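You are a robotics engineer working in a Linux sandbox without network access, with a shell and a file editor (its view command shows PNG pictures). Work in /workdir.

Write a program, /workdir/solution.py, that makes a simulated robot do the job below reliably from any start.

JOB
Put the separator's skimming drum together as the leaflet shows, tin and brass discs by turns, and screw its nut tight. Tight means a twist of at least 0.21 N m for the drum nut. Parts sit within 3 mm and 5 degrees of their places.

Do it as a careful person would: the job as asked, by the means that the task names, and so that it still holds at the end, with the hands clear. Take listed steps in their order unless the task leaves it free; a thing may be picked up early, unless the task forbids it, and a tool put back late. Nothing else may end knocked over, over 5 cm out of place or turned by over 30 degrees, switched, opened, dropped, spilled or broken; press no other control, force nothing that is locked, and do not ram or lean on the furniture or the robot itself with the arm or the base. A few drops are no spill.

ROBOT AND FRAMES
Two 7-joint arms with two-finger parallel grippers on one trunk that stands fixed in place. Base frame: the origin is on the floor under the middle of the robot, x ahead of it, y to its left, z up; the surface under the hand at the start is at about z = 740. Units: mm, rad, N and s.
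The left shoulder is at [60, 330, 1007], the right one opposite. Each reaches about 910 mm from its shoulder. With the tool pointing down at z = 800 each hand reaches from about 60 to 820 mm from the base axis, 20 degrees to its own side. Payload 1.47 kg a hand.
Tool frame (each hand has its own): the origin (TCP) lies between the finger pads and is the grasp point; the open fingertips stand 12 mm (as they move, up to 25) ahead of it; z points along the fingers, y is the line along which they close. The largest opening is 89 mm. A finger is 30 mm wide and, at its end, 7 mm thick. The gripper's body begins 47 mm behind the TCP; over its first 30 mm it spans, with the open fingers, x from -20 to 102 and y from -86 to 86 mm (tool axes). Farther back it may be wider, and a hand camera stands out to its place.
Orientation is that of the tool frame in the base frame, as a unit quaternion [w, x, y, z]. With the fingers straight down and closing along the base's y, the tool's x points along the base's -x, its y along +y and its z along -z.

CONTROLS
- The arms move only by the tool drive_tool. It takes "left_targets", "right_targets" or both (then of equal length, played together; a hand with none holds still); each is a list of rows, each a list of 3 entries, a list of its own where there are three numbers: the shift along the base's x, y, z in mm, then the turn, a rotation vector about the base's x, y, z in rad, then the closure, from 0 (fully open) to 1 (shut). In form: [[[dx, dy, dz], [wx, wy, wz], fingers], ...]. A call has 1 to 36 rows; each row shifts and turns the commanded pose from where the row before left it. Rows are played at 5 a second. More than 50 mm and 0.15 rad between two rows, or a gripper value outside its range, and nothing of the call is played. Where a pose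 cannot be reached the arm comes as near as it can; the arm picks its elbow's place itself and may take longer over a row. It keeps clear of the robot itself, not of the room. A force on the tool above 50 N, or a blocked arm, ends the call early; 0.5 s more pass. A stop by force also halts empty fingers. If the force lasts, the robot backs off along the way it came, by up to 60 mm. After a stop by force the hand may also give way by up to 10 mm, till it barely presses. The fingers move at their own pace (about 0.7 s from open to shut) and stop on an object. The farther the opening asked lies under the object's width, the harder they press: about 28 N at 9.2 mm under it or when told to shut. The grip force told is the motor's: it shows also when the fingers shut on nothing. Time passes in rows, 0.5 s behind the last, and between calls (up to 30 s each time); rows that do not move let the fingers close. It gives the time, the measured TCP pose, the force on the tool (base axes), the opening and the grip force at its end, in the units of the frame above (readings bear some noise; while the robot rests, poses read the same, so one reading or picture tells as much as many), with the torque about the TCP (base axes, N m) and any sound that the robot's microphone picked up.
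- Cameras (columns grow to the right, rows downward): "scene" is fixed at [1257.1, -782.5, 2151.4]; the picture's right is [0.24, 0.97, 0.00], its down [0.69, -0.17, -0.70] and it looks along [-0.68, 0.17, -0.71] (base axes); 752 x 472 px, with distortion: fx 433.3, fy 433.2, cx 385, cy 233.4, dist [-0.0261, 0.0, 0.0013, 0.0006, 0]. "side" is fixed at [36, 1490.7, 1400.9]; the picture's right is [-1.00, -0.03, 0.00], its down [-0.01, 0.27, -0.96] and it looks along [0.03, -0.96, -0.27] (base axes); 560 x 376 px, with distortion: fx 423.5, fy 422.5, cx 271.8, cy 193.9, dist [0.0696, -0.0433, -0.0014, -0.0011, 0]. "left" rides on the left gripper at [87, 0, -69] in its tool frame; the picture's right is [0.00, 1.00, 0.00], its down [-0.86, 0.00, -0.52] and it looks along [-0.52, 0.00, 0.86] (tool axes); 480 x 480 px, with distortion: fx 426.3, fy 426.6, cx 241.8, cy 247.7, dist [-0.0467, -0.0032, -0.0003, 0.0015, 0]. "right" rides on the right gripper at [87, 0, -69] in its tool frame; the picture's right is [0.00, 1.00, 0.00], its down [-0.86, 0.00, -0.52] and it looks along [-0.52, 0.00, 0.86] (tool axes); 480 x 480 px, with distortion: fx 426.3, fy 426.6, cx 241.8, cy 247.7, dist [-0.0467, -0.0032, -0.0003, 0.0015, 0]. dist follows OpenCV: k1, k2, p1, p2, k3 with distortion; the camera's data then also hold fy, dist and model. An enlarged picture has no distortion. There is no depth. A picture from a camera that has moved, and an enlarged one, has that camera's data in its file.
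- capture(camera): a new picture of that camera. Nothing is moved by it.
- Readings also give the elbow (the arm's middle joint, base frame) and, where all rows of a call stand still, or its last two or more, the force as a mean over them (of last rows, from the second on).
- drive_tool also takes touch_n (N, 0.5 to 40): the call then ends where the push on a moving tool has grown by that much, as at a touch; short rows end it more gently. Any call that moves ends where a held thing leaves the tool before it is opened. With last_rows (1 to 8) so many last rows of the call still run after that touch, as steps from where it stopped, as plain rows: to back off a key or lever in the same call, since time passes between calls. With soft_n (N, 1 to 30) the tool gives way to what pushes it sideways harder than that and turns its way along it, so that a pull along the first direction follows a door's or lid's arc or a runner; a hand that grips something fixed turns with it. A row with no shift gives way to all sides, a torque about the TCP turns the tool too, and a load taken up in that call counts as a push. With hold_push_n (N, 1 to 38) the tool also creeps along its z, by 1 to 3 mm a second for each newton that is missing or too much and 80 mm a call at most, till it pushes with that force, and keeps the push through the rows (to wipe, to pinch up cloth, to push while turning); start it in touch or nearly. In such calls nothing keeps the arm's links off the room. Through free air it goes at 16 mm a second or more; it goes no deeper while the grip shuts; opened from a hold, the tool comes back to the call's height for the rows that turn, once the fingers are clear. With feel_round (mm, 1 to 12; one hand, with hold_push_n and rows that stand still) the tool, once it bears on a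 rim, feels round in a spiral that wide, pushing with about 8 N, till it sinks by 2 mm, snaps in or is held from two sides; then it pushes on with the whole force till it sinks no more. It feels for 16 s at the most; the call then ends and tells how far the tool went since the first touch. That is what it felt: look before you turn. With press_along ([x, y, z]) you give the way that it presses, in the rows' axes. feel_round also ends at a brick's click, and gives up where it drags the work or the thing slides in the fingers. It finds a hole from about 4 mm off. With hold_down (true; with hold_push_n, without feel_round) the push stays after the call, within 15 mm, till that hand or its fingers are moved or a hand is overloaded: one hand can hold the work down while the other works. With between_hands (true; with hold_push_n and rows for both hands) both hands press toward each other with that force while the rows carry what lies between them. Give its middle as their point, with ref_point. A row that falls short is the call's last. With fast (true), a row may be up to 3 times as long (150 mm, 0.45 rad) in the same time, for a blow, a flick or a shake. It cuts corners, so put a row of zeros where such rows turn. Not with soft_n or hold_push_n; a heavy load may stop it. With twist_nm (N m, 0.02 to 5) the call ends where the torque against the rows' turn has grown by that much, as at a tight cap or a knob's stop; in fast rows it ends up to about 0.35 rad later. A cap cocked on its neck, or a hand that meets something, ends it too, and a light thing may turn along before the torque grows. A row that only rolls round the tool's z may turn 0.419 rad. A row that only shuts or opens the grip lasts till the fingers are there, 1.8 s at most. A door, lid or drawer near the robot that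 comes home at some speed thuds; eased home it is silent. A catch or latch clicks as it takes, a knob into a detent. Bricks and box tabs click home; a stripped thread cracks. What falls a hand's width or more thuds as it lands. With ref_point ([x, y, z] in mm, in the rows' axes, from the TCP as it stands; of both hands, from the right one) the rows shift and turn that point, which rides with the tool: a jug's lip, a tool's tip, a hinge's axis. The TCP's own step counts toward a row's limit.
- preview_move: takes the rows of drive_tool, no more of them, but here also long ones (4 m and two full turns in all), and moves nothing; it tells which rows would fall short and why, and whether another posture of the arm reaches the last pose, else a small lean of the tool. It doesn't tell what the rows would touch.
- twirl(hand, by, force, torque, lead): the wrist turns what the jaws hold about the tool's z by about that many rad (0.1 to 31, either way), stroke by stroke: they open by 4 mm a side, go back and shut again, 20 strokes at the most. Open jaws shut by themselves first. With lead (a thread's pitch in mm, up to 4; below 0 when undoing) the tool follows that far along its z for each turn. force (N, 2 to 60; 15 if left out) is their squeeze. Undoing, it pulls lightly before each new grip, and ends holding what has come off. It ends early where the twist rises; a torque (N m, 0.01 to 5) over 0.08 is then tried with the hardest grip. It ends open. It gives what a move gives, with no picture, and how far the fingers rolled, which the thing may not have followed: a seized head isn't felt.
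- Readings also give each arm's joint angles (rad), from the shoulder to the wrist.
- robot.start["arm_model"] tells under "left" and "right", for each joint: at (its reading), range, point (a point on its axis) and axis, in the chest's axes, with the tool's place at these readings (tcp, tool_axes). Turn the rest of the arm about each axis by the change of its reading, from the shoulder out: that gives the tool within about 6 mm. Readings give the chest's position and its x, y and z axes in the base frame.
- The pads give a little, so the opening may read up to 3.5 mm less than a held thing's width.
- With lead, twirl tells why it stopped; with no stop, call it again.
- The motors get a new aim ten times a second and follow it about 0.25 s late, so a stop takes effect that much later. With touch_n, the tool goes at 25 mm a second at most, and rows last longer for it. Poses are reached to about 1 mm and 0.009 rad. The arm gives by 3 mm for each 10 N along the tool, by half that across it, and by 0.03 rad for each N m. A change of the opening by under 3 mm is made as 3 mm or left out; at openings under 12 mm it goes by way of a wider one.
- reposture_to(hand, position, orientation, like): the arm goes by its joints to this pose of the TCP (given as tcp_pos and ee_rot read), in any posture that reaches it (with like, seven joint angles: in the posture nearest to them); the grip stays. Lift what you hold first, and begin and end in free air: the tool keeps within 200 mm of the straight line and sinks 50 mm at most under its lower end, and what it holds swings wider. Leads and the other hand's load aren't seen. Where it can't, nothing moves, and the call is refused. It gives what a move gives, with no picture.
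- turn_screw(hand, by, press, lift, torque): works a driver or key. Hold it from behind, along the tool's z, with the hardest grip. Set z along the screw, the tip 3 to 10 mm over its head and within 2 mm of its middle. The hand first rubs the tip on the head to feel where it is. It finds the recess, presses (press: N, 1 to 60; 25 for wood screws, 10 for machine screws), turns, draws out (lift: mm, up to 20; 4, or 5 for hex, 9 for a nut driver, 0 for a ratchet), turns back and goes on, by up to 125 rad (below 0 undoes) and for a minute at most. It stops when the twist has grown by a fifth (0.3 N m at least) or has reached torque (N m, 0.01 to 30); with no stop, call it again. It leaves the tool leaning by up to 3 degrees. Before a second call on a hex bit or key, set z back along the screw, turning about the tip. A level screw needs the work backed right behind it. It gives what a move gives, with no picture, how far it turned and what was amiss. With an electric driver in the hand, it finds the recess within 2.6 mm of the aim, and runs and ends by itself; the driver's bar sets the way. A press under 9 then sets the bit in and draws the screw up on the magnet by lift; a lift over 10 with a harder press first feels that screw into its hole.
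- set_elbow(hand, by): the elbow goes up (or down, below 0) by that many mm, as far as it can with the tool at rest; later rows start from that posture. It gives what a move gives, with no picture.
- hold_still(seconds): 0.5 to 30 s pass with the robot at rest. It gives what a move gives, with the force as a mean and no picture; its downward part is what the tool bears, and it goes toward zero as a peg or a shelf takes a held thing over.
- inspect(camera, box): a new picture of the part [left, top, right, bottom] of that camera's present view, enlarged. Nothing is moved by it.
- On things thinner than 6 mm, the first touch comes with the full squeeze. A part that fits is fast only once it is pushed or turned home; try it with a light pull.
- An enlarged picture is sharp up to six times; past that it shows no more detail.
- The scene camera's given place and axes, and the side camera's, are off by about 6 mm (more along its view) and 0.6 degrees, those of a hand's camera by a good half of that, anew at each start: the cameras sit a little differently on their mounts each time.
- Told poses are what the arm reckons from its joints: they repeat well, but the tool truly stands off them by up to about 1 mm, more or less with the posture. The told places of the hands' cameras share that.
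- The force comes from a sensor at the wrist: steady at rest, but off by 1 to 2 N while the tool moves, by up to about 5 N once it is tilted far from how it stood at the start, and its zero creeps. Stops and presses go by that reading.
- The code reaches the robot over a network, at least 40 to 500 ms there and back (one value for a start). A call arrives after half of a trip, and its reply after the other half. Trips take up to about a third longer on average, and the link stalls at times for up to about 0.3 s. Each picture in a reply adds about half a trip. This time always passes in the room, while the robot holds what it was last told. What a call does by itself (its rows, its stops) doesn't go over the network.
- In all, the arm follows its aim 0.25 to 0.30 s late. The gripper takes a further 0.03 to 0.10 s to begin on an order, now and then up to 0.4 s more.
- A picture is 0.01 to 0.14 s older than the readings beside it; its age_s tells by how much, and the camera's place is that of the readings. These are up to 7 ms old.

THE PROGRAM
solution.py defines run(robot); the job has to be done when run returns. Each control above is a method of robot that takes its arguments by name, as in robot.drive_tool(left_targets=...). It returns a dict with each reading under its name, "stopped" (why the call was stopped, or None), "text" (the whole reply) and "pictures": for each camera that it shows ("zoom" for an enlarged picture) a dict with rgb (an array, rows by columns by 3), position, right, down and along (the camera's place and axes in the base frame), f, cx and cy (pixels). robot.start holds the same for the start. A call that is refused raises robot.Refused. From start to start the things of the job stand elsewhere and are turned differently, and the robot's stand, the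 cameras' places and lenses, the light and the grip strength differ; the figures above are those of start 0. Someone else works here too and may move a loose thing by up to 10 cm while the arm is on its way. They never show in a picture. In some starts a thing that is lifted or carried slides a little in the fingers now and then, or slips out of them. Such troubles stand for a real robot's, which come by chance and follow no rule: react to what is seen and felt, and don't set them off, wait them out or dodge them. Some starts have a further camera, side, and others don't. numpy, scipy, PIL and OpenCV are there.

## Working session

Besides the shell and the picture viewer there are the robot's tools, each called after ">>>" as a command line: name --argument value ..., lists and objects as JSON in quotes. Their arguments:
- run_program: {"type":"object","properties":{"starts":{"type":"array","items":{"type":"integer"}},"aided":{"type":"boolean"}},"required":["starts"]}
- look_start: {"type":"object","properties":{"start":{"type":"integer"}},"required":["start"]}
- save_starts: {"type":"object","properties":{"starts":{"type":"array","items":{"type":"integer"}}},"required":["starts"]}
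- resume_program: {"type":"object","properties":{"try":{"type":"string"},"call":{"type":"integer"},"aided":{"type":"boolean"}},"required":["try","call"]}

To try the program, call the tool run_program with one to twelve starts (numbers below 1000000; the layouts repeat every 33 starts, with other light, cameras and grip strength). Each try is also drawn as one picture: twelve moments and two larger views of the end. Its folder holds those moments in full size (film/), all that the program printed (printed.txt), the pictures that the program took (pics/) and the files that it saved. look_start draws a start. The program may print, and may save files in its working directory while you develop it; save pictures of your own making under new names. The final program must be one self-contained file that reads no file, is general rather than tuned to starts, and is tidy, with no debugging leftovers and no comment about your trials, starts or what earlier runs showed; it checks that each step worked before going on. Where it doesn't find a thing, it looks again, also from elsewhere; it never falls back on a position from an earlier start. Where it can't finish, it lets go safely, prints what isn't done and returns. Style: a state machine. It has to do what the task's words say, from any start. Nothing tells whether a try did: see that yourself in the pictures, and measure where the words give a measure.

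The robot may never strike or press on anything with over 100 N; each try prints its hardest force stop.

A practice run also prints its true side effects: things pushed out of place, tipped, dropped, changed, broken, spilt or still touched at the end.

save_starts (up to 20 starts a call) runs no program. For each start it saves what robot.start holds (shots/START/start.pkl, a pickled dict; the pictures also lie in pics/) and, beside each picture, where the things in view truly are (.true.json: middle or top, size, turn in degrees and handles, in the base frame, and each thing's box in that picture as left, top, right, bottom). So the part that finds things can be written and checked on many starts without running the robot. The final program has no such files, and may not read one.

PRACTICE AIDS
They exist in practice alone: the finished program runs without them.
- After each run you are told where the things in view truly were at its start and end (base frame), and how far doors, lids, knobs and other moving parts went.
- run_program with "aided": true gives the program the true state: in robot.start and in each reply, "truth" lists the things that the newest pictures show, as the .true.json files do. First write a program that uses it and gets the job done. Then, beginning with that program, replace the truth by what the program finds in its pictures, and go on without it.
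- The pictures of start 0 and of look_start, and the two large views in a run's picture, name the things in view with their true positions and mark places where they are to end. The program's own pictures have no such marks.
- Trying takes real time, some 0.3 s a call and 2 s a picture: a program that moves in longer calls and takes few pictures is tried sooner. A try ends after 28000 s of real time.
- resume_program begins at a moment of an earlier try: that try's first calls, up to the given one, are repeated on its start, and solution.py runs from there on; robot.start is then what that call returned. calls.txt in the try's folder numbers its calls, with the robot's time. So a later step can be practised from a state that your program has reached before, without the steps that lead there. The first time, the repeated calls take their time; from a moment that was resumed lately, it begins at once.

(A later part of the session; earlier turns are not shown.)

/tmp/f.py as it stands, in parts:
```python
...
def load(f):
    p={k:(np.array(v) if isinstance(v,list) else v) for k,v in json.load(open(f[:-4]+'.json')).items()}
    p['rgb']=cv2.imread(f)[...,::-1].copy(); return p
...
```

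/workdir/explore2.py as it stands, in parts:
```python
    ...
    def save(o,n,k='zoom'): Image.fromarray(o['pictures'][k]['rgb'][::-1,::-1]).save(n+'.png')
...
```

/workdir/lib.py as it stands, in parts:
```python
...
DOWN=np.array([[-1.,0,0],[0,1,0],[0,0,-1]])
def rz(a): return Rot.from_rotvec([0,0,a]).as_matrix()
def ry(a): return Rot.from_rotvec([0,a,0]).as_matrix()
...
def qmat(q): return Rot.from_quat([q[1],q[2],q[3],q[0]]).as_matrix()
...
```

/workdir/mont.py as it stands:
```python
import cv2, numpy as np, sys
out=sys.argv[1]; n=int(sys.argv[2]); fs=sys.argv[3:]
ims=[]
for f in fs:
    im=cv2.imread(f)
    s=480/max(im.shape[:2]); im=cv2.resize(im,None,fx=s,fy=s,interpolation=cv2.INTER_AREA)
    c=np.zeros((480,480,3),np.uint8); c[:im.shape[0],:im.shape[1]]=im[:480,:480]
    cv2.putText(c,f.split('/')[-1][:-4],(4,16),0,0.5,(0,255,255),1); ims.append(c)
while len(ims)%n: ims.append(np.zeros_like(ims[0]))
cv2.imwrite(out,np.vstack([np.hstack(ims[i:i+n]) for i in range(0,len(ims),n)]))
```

View /workdir/view/m.png

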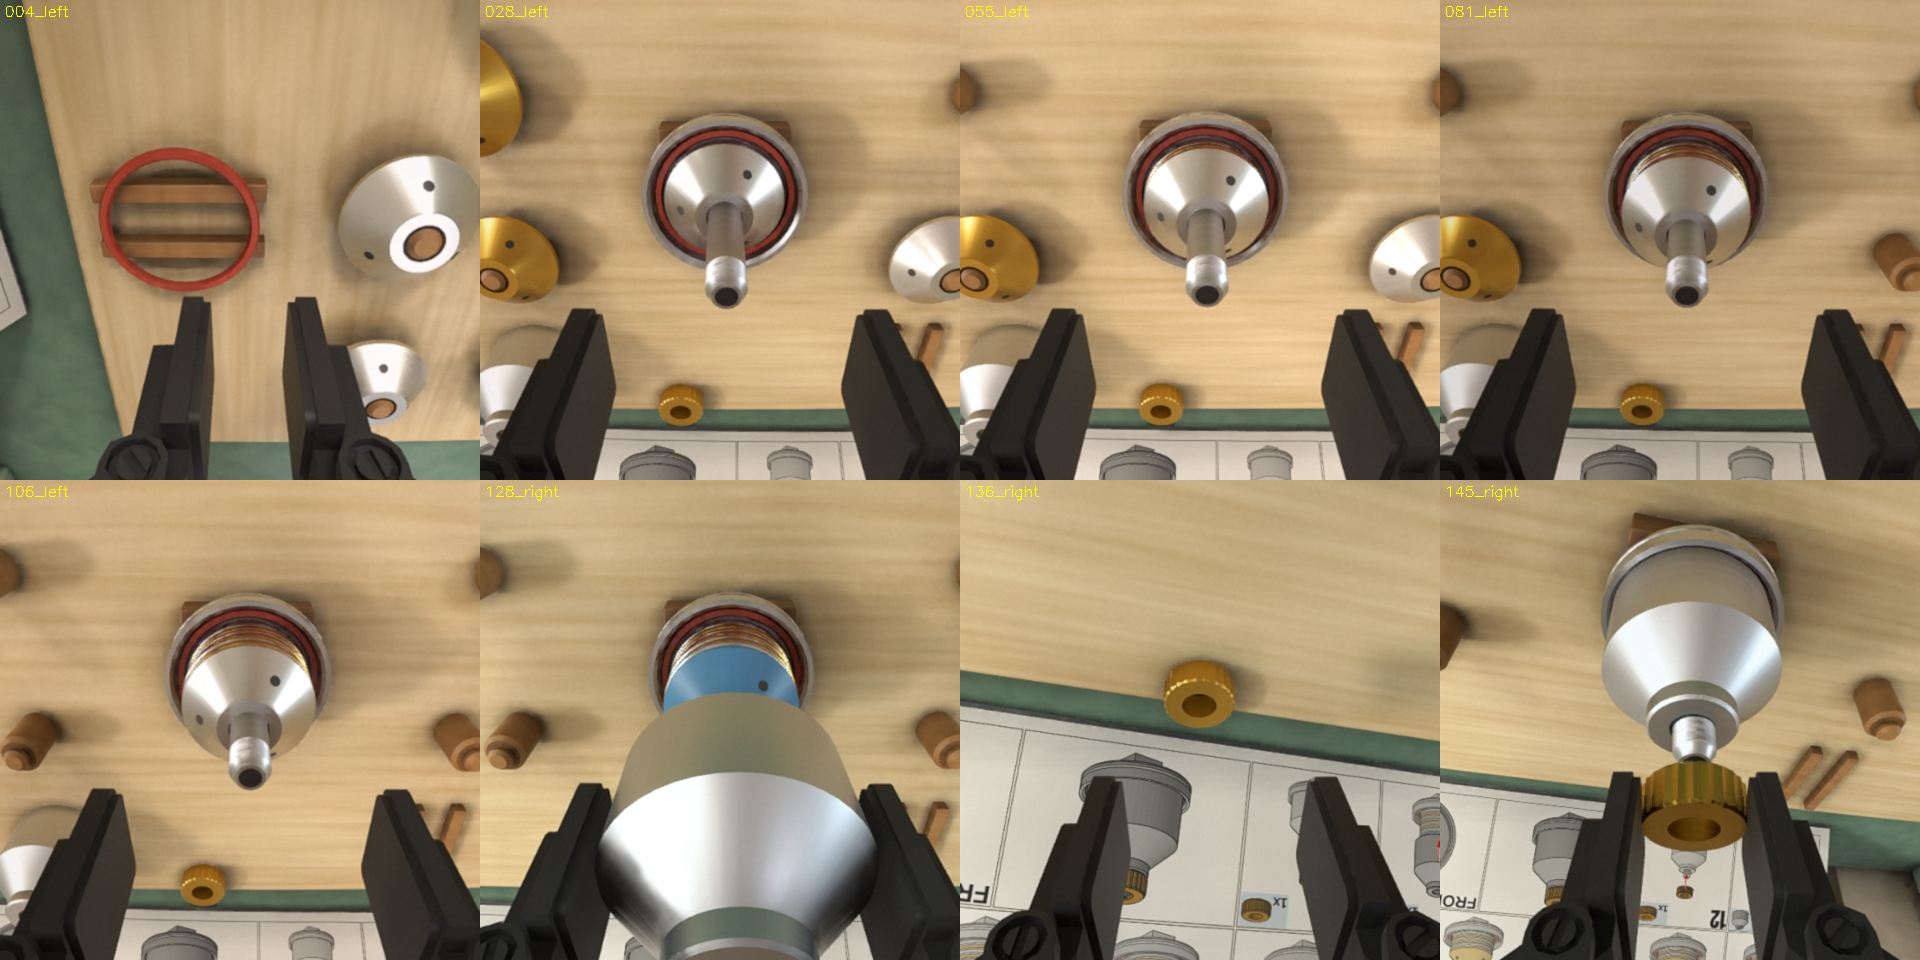

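```bash
cd /workdir; cat > kin.py <<'EOF'
import pickle,numpy as np
from scipy.spatial.transform import Rotation as Rot
from lib import *
def fk(m,q,chest=np.array([0,0,1007.])):
    R=np.eye(3); t=np.zeros(3); pts=[]
    for a,p,q0,qi in zip(m['axis'],m['point'],m['at'],q):
        a=np.array(a); p=np.array(p); pts.append(R@p+t+chest)
        Ri=Rot.from_rotvec(a/np.linalg.norm(a)*(qi-q0)).as_matrix()
        t=t+R@(p-Ri@p); R=R@Ri
    return R@np.array(m['tcp'])+t+chest, R@np.array(m['tool_axes']).T, pts
if __name__=='__main__':
    np.set_printoptions(precision=3,suppress=True,linewidth=170)
    from scipy.optimize import least_squares
    s=pickle.load(open('shots/0/start.pkl','rb'))
    for h,sg in(('left',1),('right',-1)):
        m=s['arm_model'][h]
        for p,psi,lean in (((560,330,1000),180,0),((560,330,1000),30,0),((600,0,880),30,0),((600,0,880),90,0),((600,0,880),180,0),((600,-90,800),180,0),((760,0,790),160,-0.4),((450,330,800),180,0),((400,330,1000),180,0)):
            p=np.array(p)*[1,sg,1]; R=rz(sg*np.radians(psi))@ry(-lean)@DOWN
            def res(q):
                P,Q,_=fk(m,q); return np.r_[P-p,200*Rot.from_matrix(Q@R.T).as_rotvec(),10*q[2]]
            r=least_squares(res,[0.5,0.5,0,1.3,0,1.2,-3.14+np.radians(psi)+0.5]); P,Q,pts=fk(m,r.x)
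            print(h,p,psi,lean,r.x,round(r.cost,2),'wrist',np.linalg.norm(pts[4]-pts[0]).round())
    for i in range(12):
        s=pickle.load(open(f'shots/{i}/start.pkl','rb'))
        for h in ('left',):
            c=s['pictures'][h]; R=qmat(s[h+'_ee_rot']); p=np.array(s[h+'_tcp_pos'])
            print(i,h,R.T@(c['position']-p),R.T@c['along'],R.T@c['right'],c['f'],c['cx'],c['cy'],c['rgb'].shape, [k for k in c] if i==0 else '')
EOF
python3 kin.py
```

```text
left [ 560  330 1000] 180 0 [-0.     0.081  0.     1.849  0.     1.211 -0.   ] 0.0 wrist 487.0
left [ 560  330 1000] 30 0 [-0.     0.081 -0.     1.849  0.     1.211 -2.618] 0.0 wrist 487.0
left [600   0 880] 30 0 [ 0.549  0.635  0.     1.402  0.     1.104 -2.07 ] 0.0 wrist 570.0
left [600   0 880] 90 0 [ 0.549  0.635  0.     1.402  0.     1.104 -1.022] 0.0 wrist 570.0
left [600   0 880] 180 0 [0.549 0.635 0.    1.403 0.    1.104 0.548] 0.0 wrist 570.0
left [600 -90 800] 180 0 [0.661 0.946 0.    1.103 0.    1.092 0.661] 0.0 wrist 609.0
left [760   0 790] 160 -0.4 [ 0.447  1.038  0.     1.112 -0.068  0.595  0.147] 0.0 wrist 609.0
left [450 330 800] 180 0 [-0.     0.051 -0.     2.535  0.     0.556 -0.   ] 0.0 wrist 317.0
left [ 400  330 1000] 180 0 [-0.    -0.464 -0.     2.388  0.     1.218 -0.   ] 0.0 wrist 357.0
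right [ 560 -330 1000] 180 0 [0.    0.082 0.    1.848 0.    1.211 0.   ] 0.0 wrist 487.0
right [ 560 -330 1000] 30 0 [ 0.     0.081  0.     1.849  0.     1.211 -2.618] 0.0 wrist 487.0
right [600   0 880] 30 0 [ 0.549  0.635  0.     1.402  0.     1.104 -2.069] 0.0 wrist 570.0
right [600   0 880] 90 0 [ 0.549  0.635  0.     1.402  0.     1.104 -1.022] 0.0 wrist 570.0
right [600   0 880] 180 0 [ 0.549  0.636 -0.     1.401  0.     1.105  0.549] 0.0 wrist 570.0
right [600  90 800] 180 0 [ 0.661  0.947 -0.     1.102  0.     1.093  0.661] 0.0 wrist 609.0
right [760   0 790] 160 -0.4 [ 0.447  1.039  0.     1.11  -0.068  0.596  0.147] 0.0 wrist 609.0
right [ 450 -330  800] 180 0 [ 0.     0.052 -0.     2.534  0.     0.556 -0.   ] 0.0 wrist 317.0
right [ 400 -330 1000] 180 0 [ 0.    -0.463  0.     2.387  0.     1.218  0.   ] 0.0 wrist 357.0
0 left [ 85.8  -0.2 -69.7] [-0.518 -0.001  0.856] [-0.     1.     0.001] 426.3 241.8 247.7 (480, 480, 3) ['position', 'right', 'down', 'along', 'f', 'cx', 'cy', 'fy', 'dist', 'model', 'age_s', 'rgb']
1 left [ 87.3  -0.4 -69.8] [-0.517  0.001  0.856] [ 0.     1.    -0.001] 426.3 241.8 247.7 (480, 480, 3) 
2 left [ 86.502   1.007 -70.096] [-0.517 -0.001  0.856] [0.001 1.    0.001] 426.3 241.8 247.7 (480, 480, 3) 
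3 left [ 87.6   0.4 -69.6] [-0.518 -0.     0.856] [0.001 1.    0.001] 426.3 241.8 247.7 (480, 480, 3) 
4 left [ 86.802  -0.926 -70.1  ] [-0.517 -0.001  0.856] [-0.001  1.     0.001] 426.3 241.8 247.7 (480, 480, 3) 
5 left [ 87.599   0.475 -70.1  ] [-0.516 -0.001  0.857] [-0.     1.     0.001] 426.3 241.8 247.7 (480, 480, 3) 
6 left [ 87.7   0.5 -69.9] [-0.518  0.001  0.855] [ 0.001  1.    -0.001] 426.3 241.8 247.7 (480, 480, 3) 
7 left [ 87.136   1.168 -70.03 ] [-0.517  0.     0.856] [-0.001  1.    -0.001] 426.3 241.8 247.7 (480, 480, 3) 
8 left [ 86.2   0.8 -70.1] [-0.517 -0.001  0.856] [-0.     1.     0.001] 426.3 241.8 247.7 (480, 480, 3) 
9 left [ 86.6  -0.6 -69.8] [-0.516  0.001  0.856] [ 0.001  1.    -0.001] 426.3 241.8 247.7 (480, 480, 3) 
10 left [ 87.3   0.  -70. ] [-0.518 -0.     0.856] [-0.  1.  0.] 426.3 241.8 247.7 (480, 480, 3) 
11 left [ 86.122  -0.839 -69.644] [-0.517  0.001  0.856] [ 0.     1.    -0.001] 426.3 241.8 247.7 (480, 480, 3) 
```

```bash
cd /workdir; mkdir -p src; cat > src/10_motion.py <<'EOF'
import math

import cv2
import numpy as np
from scipy.optimize import least_squares
from scipy.spatial.transform import Rotation

UP = np.array([0.0, 0.0, 1.0])
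DOWN = np.diag([-1.0, 1.0, -1.0])
FULL_OPENING = 88.9


def turn(vector):
    return Rotation.from_rotvec(vector).as_matrix()


def turn_of(matrix):
    return Rotation.from_matrix(matrix).as_rotvec()


def unit(v):
    return v / np.maximum(np.linalg.norm(v, axis=-1, keepdims=True), 1e-9)


def wrap(angle, period=2 * math.pi):
    return (angle + period / 2) % period - period / 2


def swing(a, b):
    """Rotation vector of the shortest turn from direction a to direction b."""
    return unit(np.cross(a, b)) * math.atan2(np.linalg.norm(np.cross(a, b)), a @ b)


def attitude(yaw, lean=0.0):
    """Tool pointing down, its camera opposite to the heading yaw, its fingers leaning toward that heading."""
    return turn([0, 0, yaw]) @ turn([0, -lean, 0]) @ DOWN


def fingertip(opening):
    """How far the fingertips stand ahead of the TCP at this opening."""
    return 55 * math.sqrt(1 - ((opening - 88.8) / 110 + 0.6448) ** 2) - 30.04


class Arm:
    """One arm: moves to absolute poses and keeps its last joint off its limits."""

    def __init__(self, robot, side):
        self.robot, self.side = robot, side
        self.sign = 1 if side == "left" else -1
        self.reading = robot.start
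        model = robot.start["arm_model"][side]
        self.shoulder = np.array(model["point"][0]) + robot.start["chest position"]
        self.closure = 0.0

    def call(self, control, **arguments):
        self.reading = getattr(self.robot, control)(**arguments)
        return self.reading

    def read(self, name):
        return np.array(self.reading[f"{self.side}_{name}"], float)

    @property
    def p(self):
        return self.read("tcp_pos")

    @property
    def R(self):
        return Rotation.from_quat(self.read("ee_rot")[[1, 2, 3, 0]]).as_matrix()

    def wrist(self, p, R):
        """Shoulder-to-wrist distance, first joint and last joint of the elbow-up posture for a pose."""
        z = R[:, 2]
        flange = p - 247 * z - self.shoulder
        heading = unit(flange * [1, 1, 0])
        out = unit(np.cross(np.cross(UP, heading), -z))
        roll = math.atan2(out @ R[:, 1], out @ R[:, 0]) * self.sign
        return np.linalg.norm(flange - 76 * out), -self.sign * math.atan2(heading[1], heading[0]), roll

    def can_reach(self, p, R):
        distance, _, roll = self.wrist(p, R)
        return 330 < distance < 636 and abs(roll) < 2.85

    def jump(self, p, R):
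        """Go through free air to a pose, taking up the elbow-up posture."""
        distance, first, last = self.wrist(p, R)
        bend = np.interp(distance, [350, 490, 610], [0.0, 0.1, 0.9]), np.interp(distance, [350, 490, 610], [2.4, 1.85, 1.1])
        quaternion = Rotation.from_matrix(R).as_quat()[[3, 0, 1, 2]]
        self.call("reposture_to", hand=self.side, position=list(map(float, p)), orientation=quaternion.tolist(),
                  like=[first, float(bend[0]), 0.0, float(bend[1]), 0.0, 1.15, last])

    def move(self, p=None, R=None, opening=None, step=40.0, rest=0, **guards):
        """Go straight to a pose; gives why the move was stopped, or None."""
        if opening is not None:
            self.closure = float(np.clip(1 - opening / FULL_OPENING, 0, 1))
        p0, R0 = self.p, self.R
        p = p0 if p is None else np.asarray(p, float)
        R = R0 if R is None else R
        tip = swing(R0[:, 2], R[:, 2])
        roll = turn_of((turn(tip) @ R0).T @ R)[2]
        now = self.read("joint angles")[6]
        end = now + wrap(self.wrist(p, turn(tip) @ R0)[2] - now) - self.sign * roll
        roll += self.sign * 2 * math.pi * round((end - self.wrist(p, R)[2]) / (2 * math.pi))
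        n = max(1, math.ceil(np.linalg.norm(p - p0) / step), math.ceil(math.hypot(np.linalg.norm(tip), roll) / 0.14))
        path = [turn(tip * i / n) @ R0 @ turn([0, 0, roll * i / n]) for i in range(n + 1)]
        rows = [[((p - p0) / n).tolist(), turn_of(b @ a.T).tolist(), self.closure] for a, b in zip(path, path[1:])]
        rows += [[[0, 0, 0], [0, 0, 0], self.closure]] * rest
        for i in range(0, len(rows), 36):
            if self.call("drive_tool", **{f"{self.side}_targets": rows[i:i + 36]}, **guards)["stopped"]:
                break
        return self.reading["stopped"]
EOF
cat > chk.py <<'EOF'
exec(open('src/10_motion.py').read())
import pickle
from kin import fk
s=pickle.load(open('shots/0/start.pkl','rb'))
class Rb: start=s
np.set_printoptions(precision=3,suppress=True,linewidth=170)
for h in('left','right'):
    A=Arm(Rb,h); m=s['arm_model'][h]
    for q in ([0.5,0.6,0,1.4,0,1.1,-2],[0.5,0.6,0,1.4,0,0.6,1],[-0.2,0.3,0,1.4,0.4,1.1,0.3],[0.3,1.0,0,1.1,-0.3,0.7,2.5]):
        P,Q,pts=fk(m,q); Q2=fk(m,np.array(q)+[0,0,0,0,0,0,0.1])[1]
        print(h,q,np.array(A.wrist(P,Q)),np.linalg.norm(pts[4]-pts[0]).round(), turn_of(Q.T@Q2))
EOF
python3 chk.py
```

```text
left [0.5, 0.6, 0, 1.4, 0, 1.1, -2] [570.159   0.5    -2.   ] 570.0 [-0.   0.  -0.1]
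left [0.5, 0.6, 0, 1.4, 0, 0.6, 1] [570.105   0.5     1.   ] 570.0 [-0.   0.  -0.1]
left [-0.2, 0.3, 0, 1.4, 0.4, 1.1, 0.3] [568.214  -0.224   0.466] 570.0 [-0.   0.  -0.1]
left [0.3, 1.0, 0, 1.1, -0.3, 0.7, 2.5] [609.176   0.325   2.292] 610.0 [-0.   0.  -0.1]
right [0.5, 0.6, 0, 1.4, 0, 1.1, -2] [570.046   0.5    -2.   ] 570.0 [ 0.  -0.   0.1]
right [0.5, 0.6, 0, 1.4, 0, 0.6, 1] [569.816   0.5     1.   ] 570.0 [ 0.  -0.   0.1]
right [-0.2, 0.3, 0, 1.4, 0.4, 1.1, 0.3] [568.052  -0.224   0.465] 570.0 [ 0.  -0.   0.1]
right [0.3, 1.0, 0, 1.1, -0.3, 0.7, 2.5] [609.04    0.325   2.292] 610.0 [ 0.  -0.   0.1]
```

```bash
cd /workdir; python3 - <<'EOF'
s=open('src/10_motion.py').read()
s=s.replace("""        out = unit(np.cross(np.cross(UP, heading), -z))
""","""        forearm = heading - 0.45 * UP
        out = unit(forearm - (forearm @ z) * z)
""")
open('src/10_motion.py','w').write(s)
EOF
python3 chk.py | head -4
cat > e1.py <<'EOF'
from PIL import Image
np.set_printoptions(precision=2,suppress=True,linewidth=170)
def run(robot):
    L=Arm(robot,'left'); R=Arm(robot,'right')
    def st(A,tag,p=None):
        print(tag,A.reading['time_s'],A.p if p is None else A.p-p,A.read('joint angles'),A.reading['stopped'] or '', 'OOR' if 'out of reach' in A.reading['text'] else '')
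    def cap(A):
        o=A.call('capture',camera=A.side); c=o['pictures'][A.side]
        print('   cam',A.R.T@(c['position']-A.p),A.R.T@c['along'],c['age_s'])
    def zoom(cam,P,half,name):
        pic=robot.start['pictures'][cam]; d=np.array(P)-pic['position']; z=d@pic['along']
        u=np.array([pic['f']*(d@pic['right'])/z+pic['cx'],pic['f']*(d@pic['down'])/z+pic['cy']]); h=half*pic['f']/z
        o=robot.inspect(camera=cam,box=[int(u[0]-h),int(u[1]-h),int(u[0]+h),int(u[1]+h)])
        Image.fromarray(o['pictures']['zoom']['rgb']).save(name+'.png')
    for A in (L,R):
        p=np.array([540,A.sign*400,1020]); A.jump(p,attitude(A.sign*math.pi)); st(A,'jump',p); cap(A)
    fy=[t for t in robot.start['truth'] if t['name']=='drum foot'][0]['centre'][1]
    for p,yaw,lean in (((640,fy+60,1060),180,-0.5),((640,fy+60,1000),180,-0.3),((600,fy,890),180,0),((600,fy,890),135,0),((600,fy,890),90,0),((600,fy,890),30,0),((600,fy,890),270,0)):
        L.move(p,attitude(math.radians(yaw),lean),rest=2); st(L,f'{yaw},{lean}',p); cap(L)
    L.move((600,fy,890),attitude(math.pi),rest=2)
    p=L.p
    for d in ([0.3,0,0],)*4+([0,0.3,0],)*4+([0,0,-0.3],)*4+([-0.6,-0.6,0.6],)*2:
        L.call('drive_tool',left_targets=[[d,[0,0,0],0],[[0,0,0],[0,0,0],0]]); print(d,L.p-p,L.read('force'))
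    L.call('hold_still',seconds=2); print(L.p-p,L.read('force'))
    # photos of the left hand from the right one
    L.move((560,150,960),attitude(math.pi/2),rest=2); st(L,'pose')
    Rr=turn([0,0,math.pi/2])@turn([0,-1.0,0])@DOWN
    R.jump(np.array([560,-150,1040]),Rr); st(R,'R'); 
    for yaw in (90,180,270):
        L.move((560,150,960),attitude(math.radians(yaw)),rest=1); cap(R)
    L.move(opening=20,rest=3); cap(R)
    L.move((560,150,960),attitude(math.radians(180)),rest=1); cap(R)
EOF
cat src/10_motion.py e1.py > solution.py
```

```text
left [0.5, 0.6, 0, 1.4, 0, 1.1, -2] [570.159   0.5    -2.   ] 570.0 [-0.   0.  -0.1]
left [0.5, 0.6, 0, 1.4, 0, 0.6, 1] [570.105   0.5     1.   ] 570.0 [-0.   0.  -0.1]
left [-0.2, 0.3, 0, 1.4, 0.4, 1.1, 0.3] [574.743  -0.224   0.122] 570.0 [-0.   0.  -0.1]
left [0.3, 1.0, 0, 1.1, -0.3, 0.7, 2.5] [609.703   0.325   2.487] 610.0 [-0.   0.  -0.1]
```

>>> run_program --starts '[2]' --aided true

```text
start 2: the program crashed; ended at 4 s after 2 calls; force stops 0; side effects: none; picture: runs/018_start2/film.png
truly, at the start (base frame, mm): sealing ring middle [730.0, 130.0, 762.0], turned -90.0 degrees; tin disc middle [555.0, 125.0, 775.0], turned -90.0 degrees; brass disc middle [555.0, -105.0, 775.0], turned -90.0 degrees; tin disc middle [555.0, 215.0, 775.0], turned -90.0 degrees; brass disc middle [555.0, -195.0, 775.0], turned -90.0 degrees; tin disc middle [640.0, 125.0, 775.0], turned -90.0 degrees; brass disc middle [640.0, -105.0, 775.0], turned -90.0 degrees; tin disc middle [640.0, 215.0, 775.0], turned -90.0 degrees; dividing disc middle [640.0, -195.0, 779.0], turned -90.0 degrees; drum hood middle [730.0, -84.0, 781.0], turned -56.0 degrees; drum nut middle [772.0, 40.0, 758.0], turned 51.0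 degrees; drum foot middle [600.0, 10.0, 800.0], turned -90.0 degrees
truly, at the end (base frame, mm): sealing ring middle [730.0, 130.0, 762.0], turned -90.0 degrees; tin disc middle [555.0, 125.0, 775.0], turned -90.0 degrees; brass disc middle [555.0, -105.0, 775.0], turned -90.0 degrees; tin disc middle [555.0, 215.0, 775.0], turned -90.0 degrees; brass disc middle [555.0, -195.0, 775.0], turned -90.0 degrees; tin disc middle [640.0, 125.0, 775.0], turned -90.0 degrees; brass disc middle [640.0, -105.0, 775.0], turned -90.0 degrees; tin disc middle [640.0, 215.0, 775.0], turned -90.0 degrees; dividing disc middle [640.0, -195.0, 779.0], turned -90.0 degrees; drum hood middle [730.0, -84.0, 781.0], turned -56.0 degrees; drum nut middle [772.0, 40.0, 758.0], turned 51.0 degrees; work kitchen light switch middle [901.0, 510.0, 1100.0], turned to 14.0 degrees (shut 0.0, open 14.0); drum foot middle [600.0, 10.0, 800.0], turned -90.0 degrees
truly, parts that move: work kitchen light switch turns from 0 (shut) to 14 (open) degrees: 14 at the start, 14 to 14 on the way, 14 at the end
jump 3.8 [ 0.1 -0.1 -0.6] [-0.23  0.02  0.08  1.86 -0.01  1.26 -0.14]  
Traceback (most recent call last):
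  File "solution.py", line 127, in run
    p=np.array([540,A.sign*400,1020]); A.jump(p,attitude(A.sign*math.pi)); st(A,'jump',p); cap(A)
                                                                                           ~~~^^^
  File "solution.py", line 120, in cap
    print('   cam',A.R.T@(c['position']-A.p),A.R.T@c['along'],c['age_s'])
                   ^^^
  File "solution.py", line 68, in R
    return Rotation.from_quat(self.read("ee_rot")[[1, 2, 3, 0]]).as_matrix()
                              ~~~~~~~~~^^^^^^^^^^
  File "solution.py", line 60, in read
    return np.array(self.reading[f"{self.side}_{name}"], float)
                    ~~~~~~~~~~~~^^^^^^^^^^^^^^^^^^^^^^^
KeyError: 'left_ee_rot'
```

```bash
cd /workdir; sed -i "s/o=A.call('capture',camera=A.side)/o=robot.capture(camera=A.side)/" e1.py; sed -i "s/c\['age_s'\])/c['age_s'],[k for k in o] if A.reading['time_s']<5 else '')/" e1.py; cat src/10_motion.py e1.py > solution.py
```

```text
(no output)
```

>>> run_program --starts '[2]' --aided true

```text
start 2: the program ran to its end; ended at 73 s after 46 calls; force stops 0; side effects: none; picture: runs/019_start2/film.png
truly, at the start (base frame, mm): sealing ring middle [730.0, 130.0, 762.0], turned -90.0 degrees; tin disc middle [555.0, 125.0, 775.0], turned -90.0 degrees; brass disc middle [555.0, -105.0, 775.0], turned -90.0 degrees; tin disc middle [555.0, 215.0, 775.0], turned -90.0 degrees; brass disc middle [555.0, -195.0, 775.0], turned -90.0 degrees; tin disc middle [640.0, 125.0, 775.0], turned -90.0 degrees; brass disc middle [640.0, -105.0, 775.0], turned -90.0 degrees; tin disc middle [640.0, 215.0, 775.0], turned -90.0 degrees; dividing disc middle [640.0, -195.0, 779.0], turned -90.0 degrees; drum hood middle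 [730.0, -84.0, 781.0], turned -56.0 degrees; drum nut middle [772.0, 40.0, 758.0], turned 51.0 degrees; drum foot middle [600.0, 10.0, 800.0], turned -90.0 degrees
truly, at the end (base frame, mm): sealing ring middle [730.0, 130.0, 762.0], turned -90.0 degrees; tin disc middle [555.0, 125.0, 775.0], turned -90.0 degrees; brass disc middle [555.0, -105.0, 775.0], turned -90.0 degrees; tin disc middle [555.0, 215.0, 775.0], turned -90.0 degrees; brass disc middle [555.0, -195.0, 775.0], turned -90.0 degrees; tin disc middle [640.0, 125.0, 775.0], turned -90.0 degrees; brass disc middle [640.0, -105.0, 775.0], turned -90.0 degrees; tin disc middle [640.0, 215.0, 775.0], turned -90.0 degrees; dividing disc middle [640.0, -195.0, 779.0], turned -90.0 degrees; drum hood middle [730.0, -84.0, 781.0], turned -56.0 degrees; drum nut middle [772.0, 40.0, 758.0], turned 51.0 degrees; drum foot middle [600.0, 10.0, 800.0], turned -90.0 degrees; drying board middle [640.0, 10.0, 763.0], turned -90.0 degrees; skimming drum leaflet middle [911.0, -66.0, 873.0], turned -91.0 degrees
truly, parts that move: work kitchen light switch turns from 0 (shut) to 14 (open) degrees: 14 at the start, 14 to 14 on the way, 14 at the end; brown mailer left inner wall turns from 90 (shut) to 0 (open) degrees: 0 at the start, 0 to 0 on the way, 0 at the end; brown mailer left outer wall turns from 90 (shut) to 0 (open) degrees: 0 at the start, 0 to 0 on the way, 0 at the end
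jump 3.8 [ 0.1 -0.1 -0.6] [-0.23  0.02  0.08  1.86 -0.01  1.26 -0.14]  
   cam [ 86.86  -1.33 -70.17] [-0.52  0.    0.86] 0.044 ['stopped', 'text', 'taken', 'truth', 'pictures']
jump 7.5 [ 0.3  0.1 -0.5] [-0.01  0.03 -0.14  1.86  0.01  1.26 -0.15]  
   cam [ 86.36  -0.01 -69.77] [-0.52  0.    0.86] 0.035 
180,-0.5 10.6 [ 0.2 -0.4  0.7] [ 0.18  0.22  0.34  1.68 -0.41  0.84  0.71]  
   cam [ 87.02  -1.12 -69.55] [-0.52  0.    0.86] 0.038 
180,-0.3 12.4 [-0.2 -0.1 -0.1] [ 0.17  0.36  0.35  1.59 -0.32  0.96  0.63]  
   cam [ 86.89  -1.06 -70.05] [-0.52 -0.    0.86] 0.046 
180,0 14.5 [-0.3  0.2 -0.4] [ 0.26  0.64  0.38  1.42 -0.24  1.13  0.67]  
   cam [ 86.8  -1.4 -69.9] [-0.52  0.    0.86] 0.041 
135,0 17.1 [-0.5  0.2  0.4] [ 0.15  0.67  0.54  1.41 -0.36  1.16 -0.05]  
   cam [ 86.15  -0.64 -69.87] [-0.52  0.    0.86] 0.046 
90,0 19.6 [ 0.9  0.1 -0.5] [ 0.07  0.71  0.66  1.4  -0.45  1.18 -0.79]  
   cam [ 85.7   -0.29 -69.94] [-0.52  0.    0.86] 0.037 
30,0 22.8 [-0.1  0.   0.4] [-0.02  0.77  0.82  1.39 -0.58  1.23 -1.76]  
   cam [ 86.24   0.56 -69.88] [-0.52  0.    0.86] 0.032 
270,0 30.2 [0.1 0.3 0.9] [ 0.46  0.61  0.1   1.42 -0.07  1.12  2.14]  
   cam [ 87.6    0.3  -70.08] [-0.52  0.    0.86] 0.04 
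[0.3, 0, 0] [0. 0. 0.] [-0.1  0.1 -0.3]
[0.3, 0, 0] [0. 0. 0.] [ 0.1  0.1 -0.5]
[0.3, 0, 0] [0.9 0.  0.1] [ 0.   0.2 -0.3]
[0.3, 0, 0] [0.9 0.  0.1] [ 0.   0.2 -0.2]
[0, 0.3, 0] [0.9 0.  0.1] [ 0.1  0.1 -0.3]
[0, 0.3, 0] [1. 1. 0.] [ 0.  -0.1 -0.3]
[0, 0.3, 0] [1.  0.9 0. ] [-0.1  0.  -0.3]
[0, 0.3, 0] [1.  0.9 0. ] [ 0.1  0.  -0.1]
[0, 0, -0.3] [ 1.2  1.  -1. ] [ 0.   0.1 -0.3]
[0, 0, -0.3] [ 1.3  0.9 -1. ] [ 0.1  0.1 -0.4]
[0, 0, -0.3] [ 1.3  0.9 -1. ] [ 0.1  0.2 -0.4]
[0, 0, -0.3] [ 1.2  0.9 -1. ] [ 0.  -0.1 -0.4]
[-0.6, -0.6, 0.6] [ 0.1  1.1 -1. ] [ 0.2  0.1 -0.2]
[-0.6, -0.6, 0.6] [-0.1 -0.1  0.4] [ 0.   0.2 -0.4]
[-0.1  0.   0.3] [ 0.2  0.2 -0.5]
pose 55.8 [559.8 150.4 959. ] [-0.25  0.26  0.66  1.8  -0.18  1.15 -1.1 ]  
R 58.3 [ 560.3 -149.4 1040.6] [-0.78  0.19  0.82  1.93  0.93  1.24  1.2 ]  
   cam [ 86.99  -0.15 -69.66] [-0.52  0.    0.86] 0.02 
   cam [ 86.99  -0.05 -69.66] [-0.52  0.    0.86] 0.045 
   cam [ 86.99  -0.05 -69.66] [-0.52  0.    0.86] 0.041 
   cam [ 86.99  -0.05 -69.66] [-0.52  0.    0.86] 0.012 
   cam [ 86.99  -0.05 -69.66] [-0.52  0.    0.86] 0.021
```

```bash
cd /workdir; python3 mont.py view/m.png 4 $(ls runs/019_start2/pics/*_left.png runs/019_start2/pics/*_right.png | sort | sed -n '5,40p' )
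```

```text
(no output)
```

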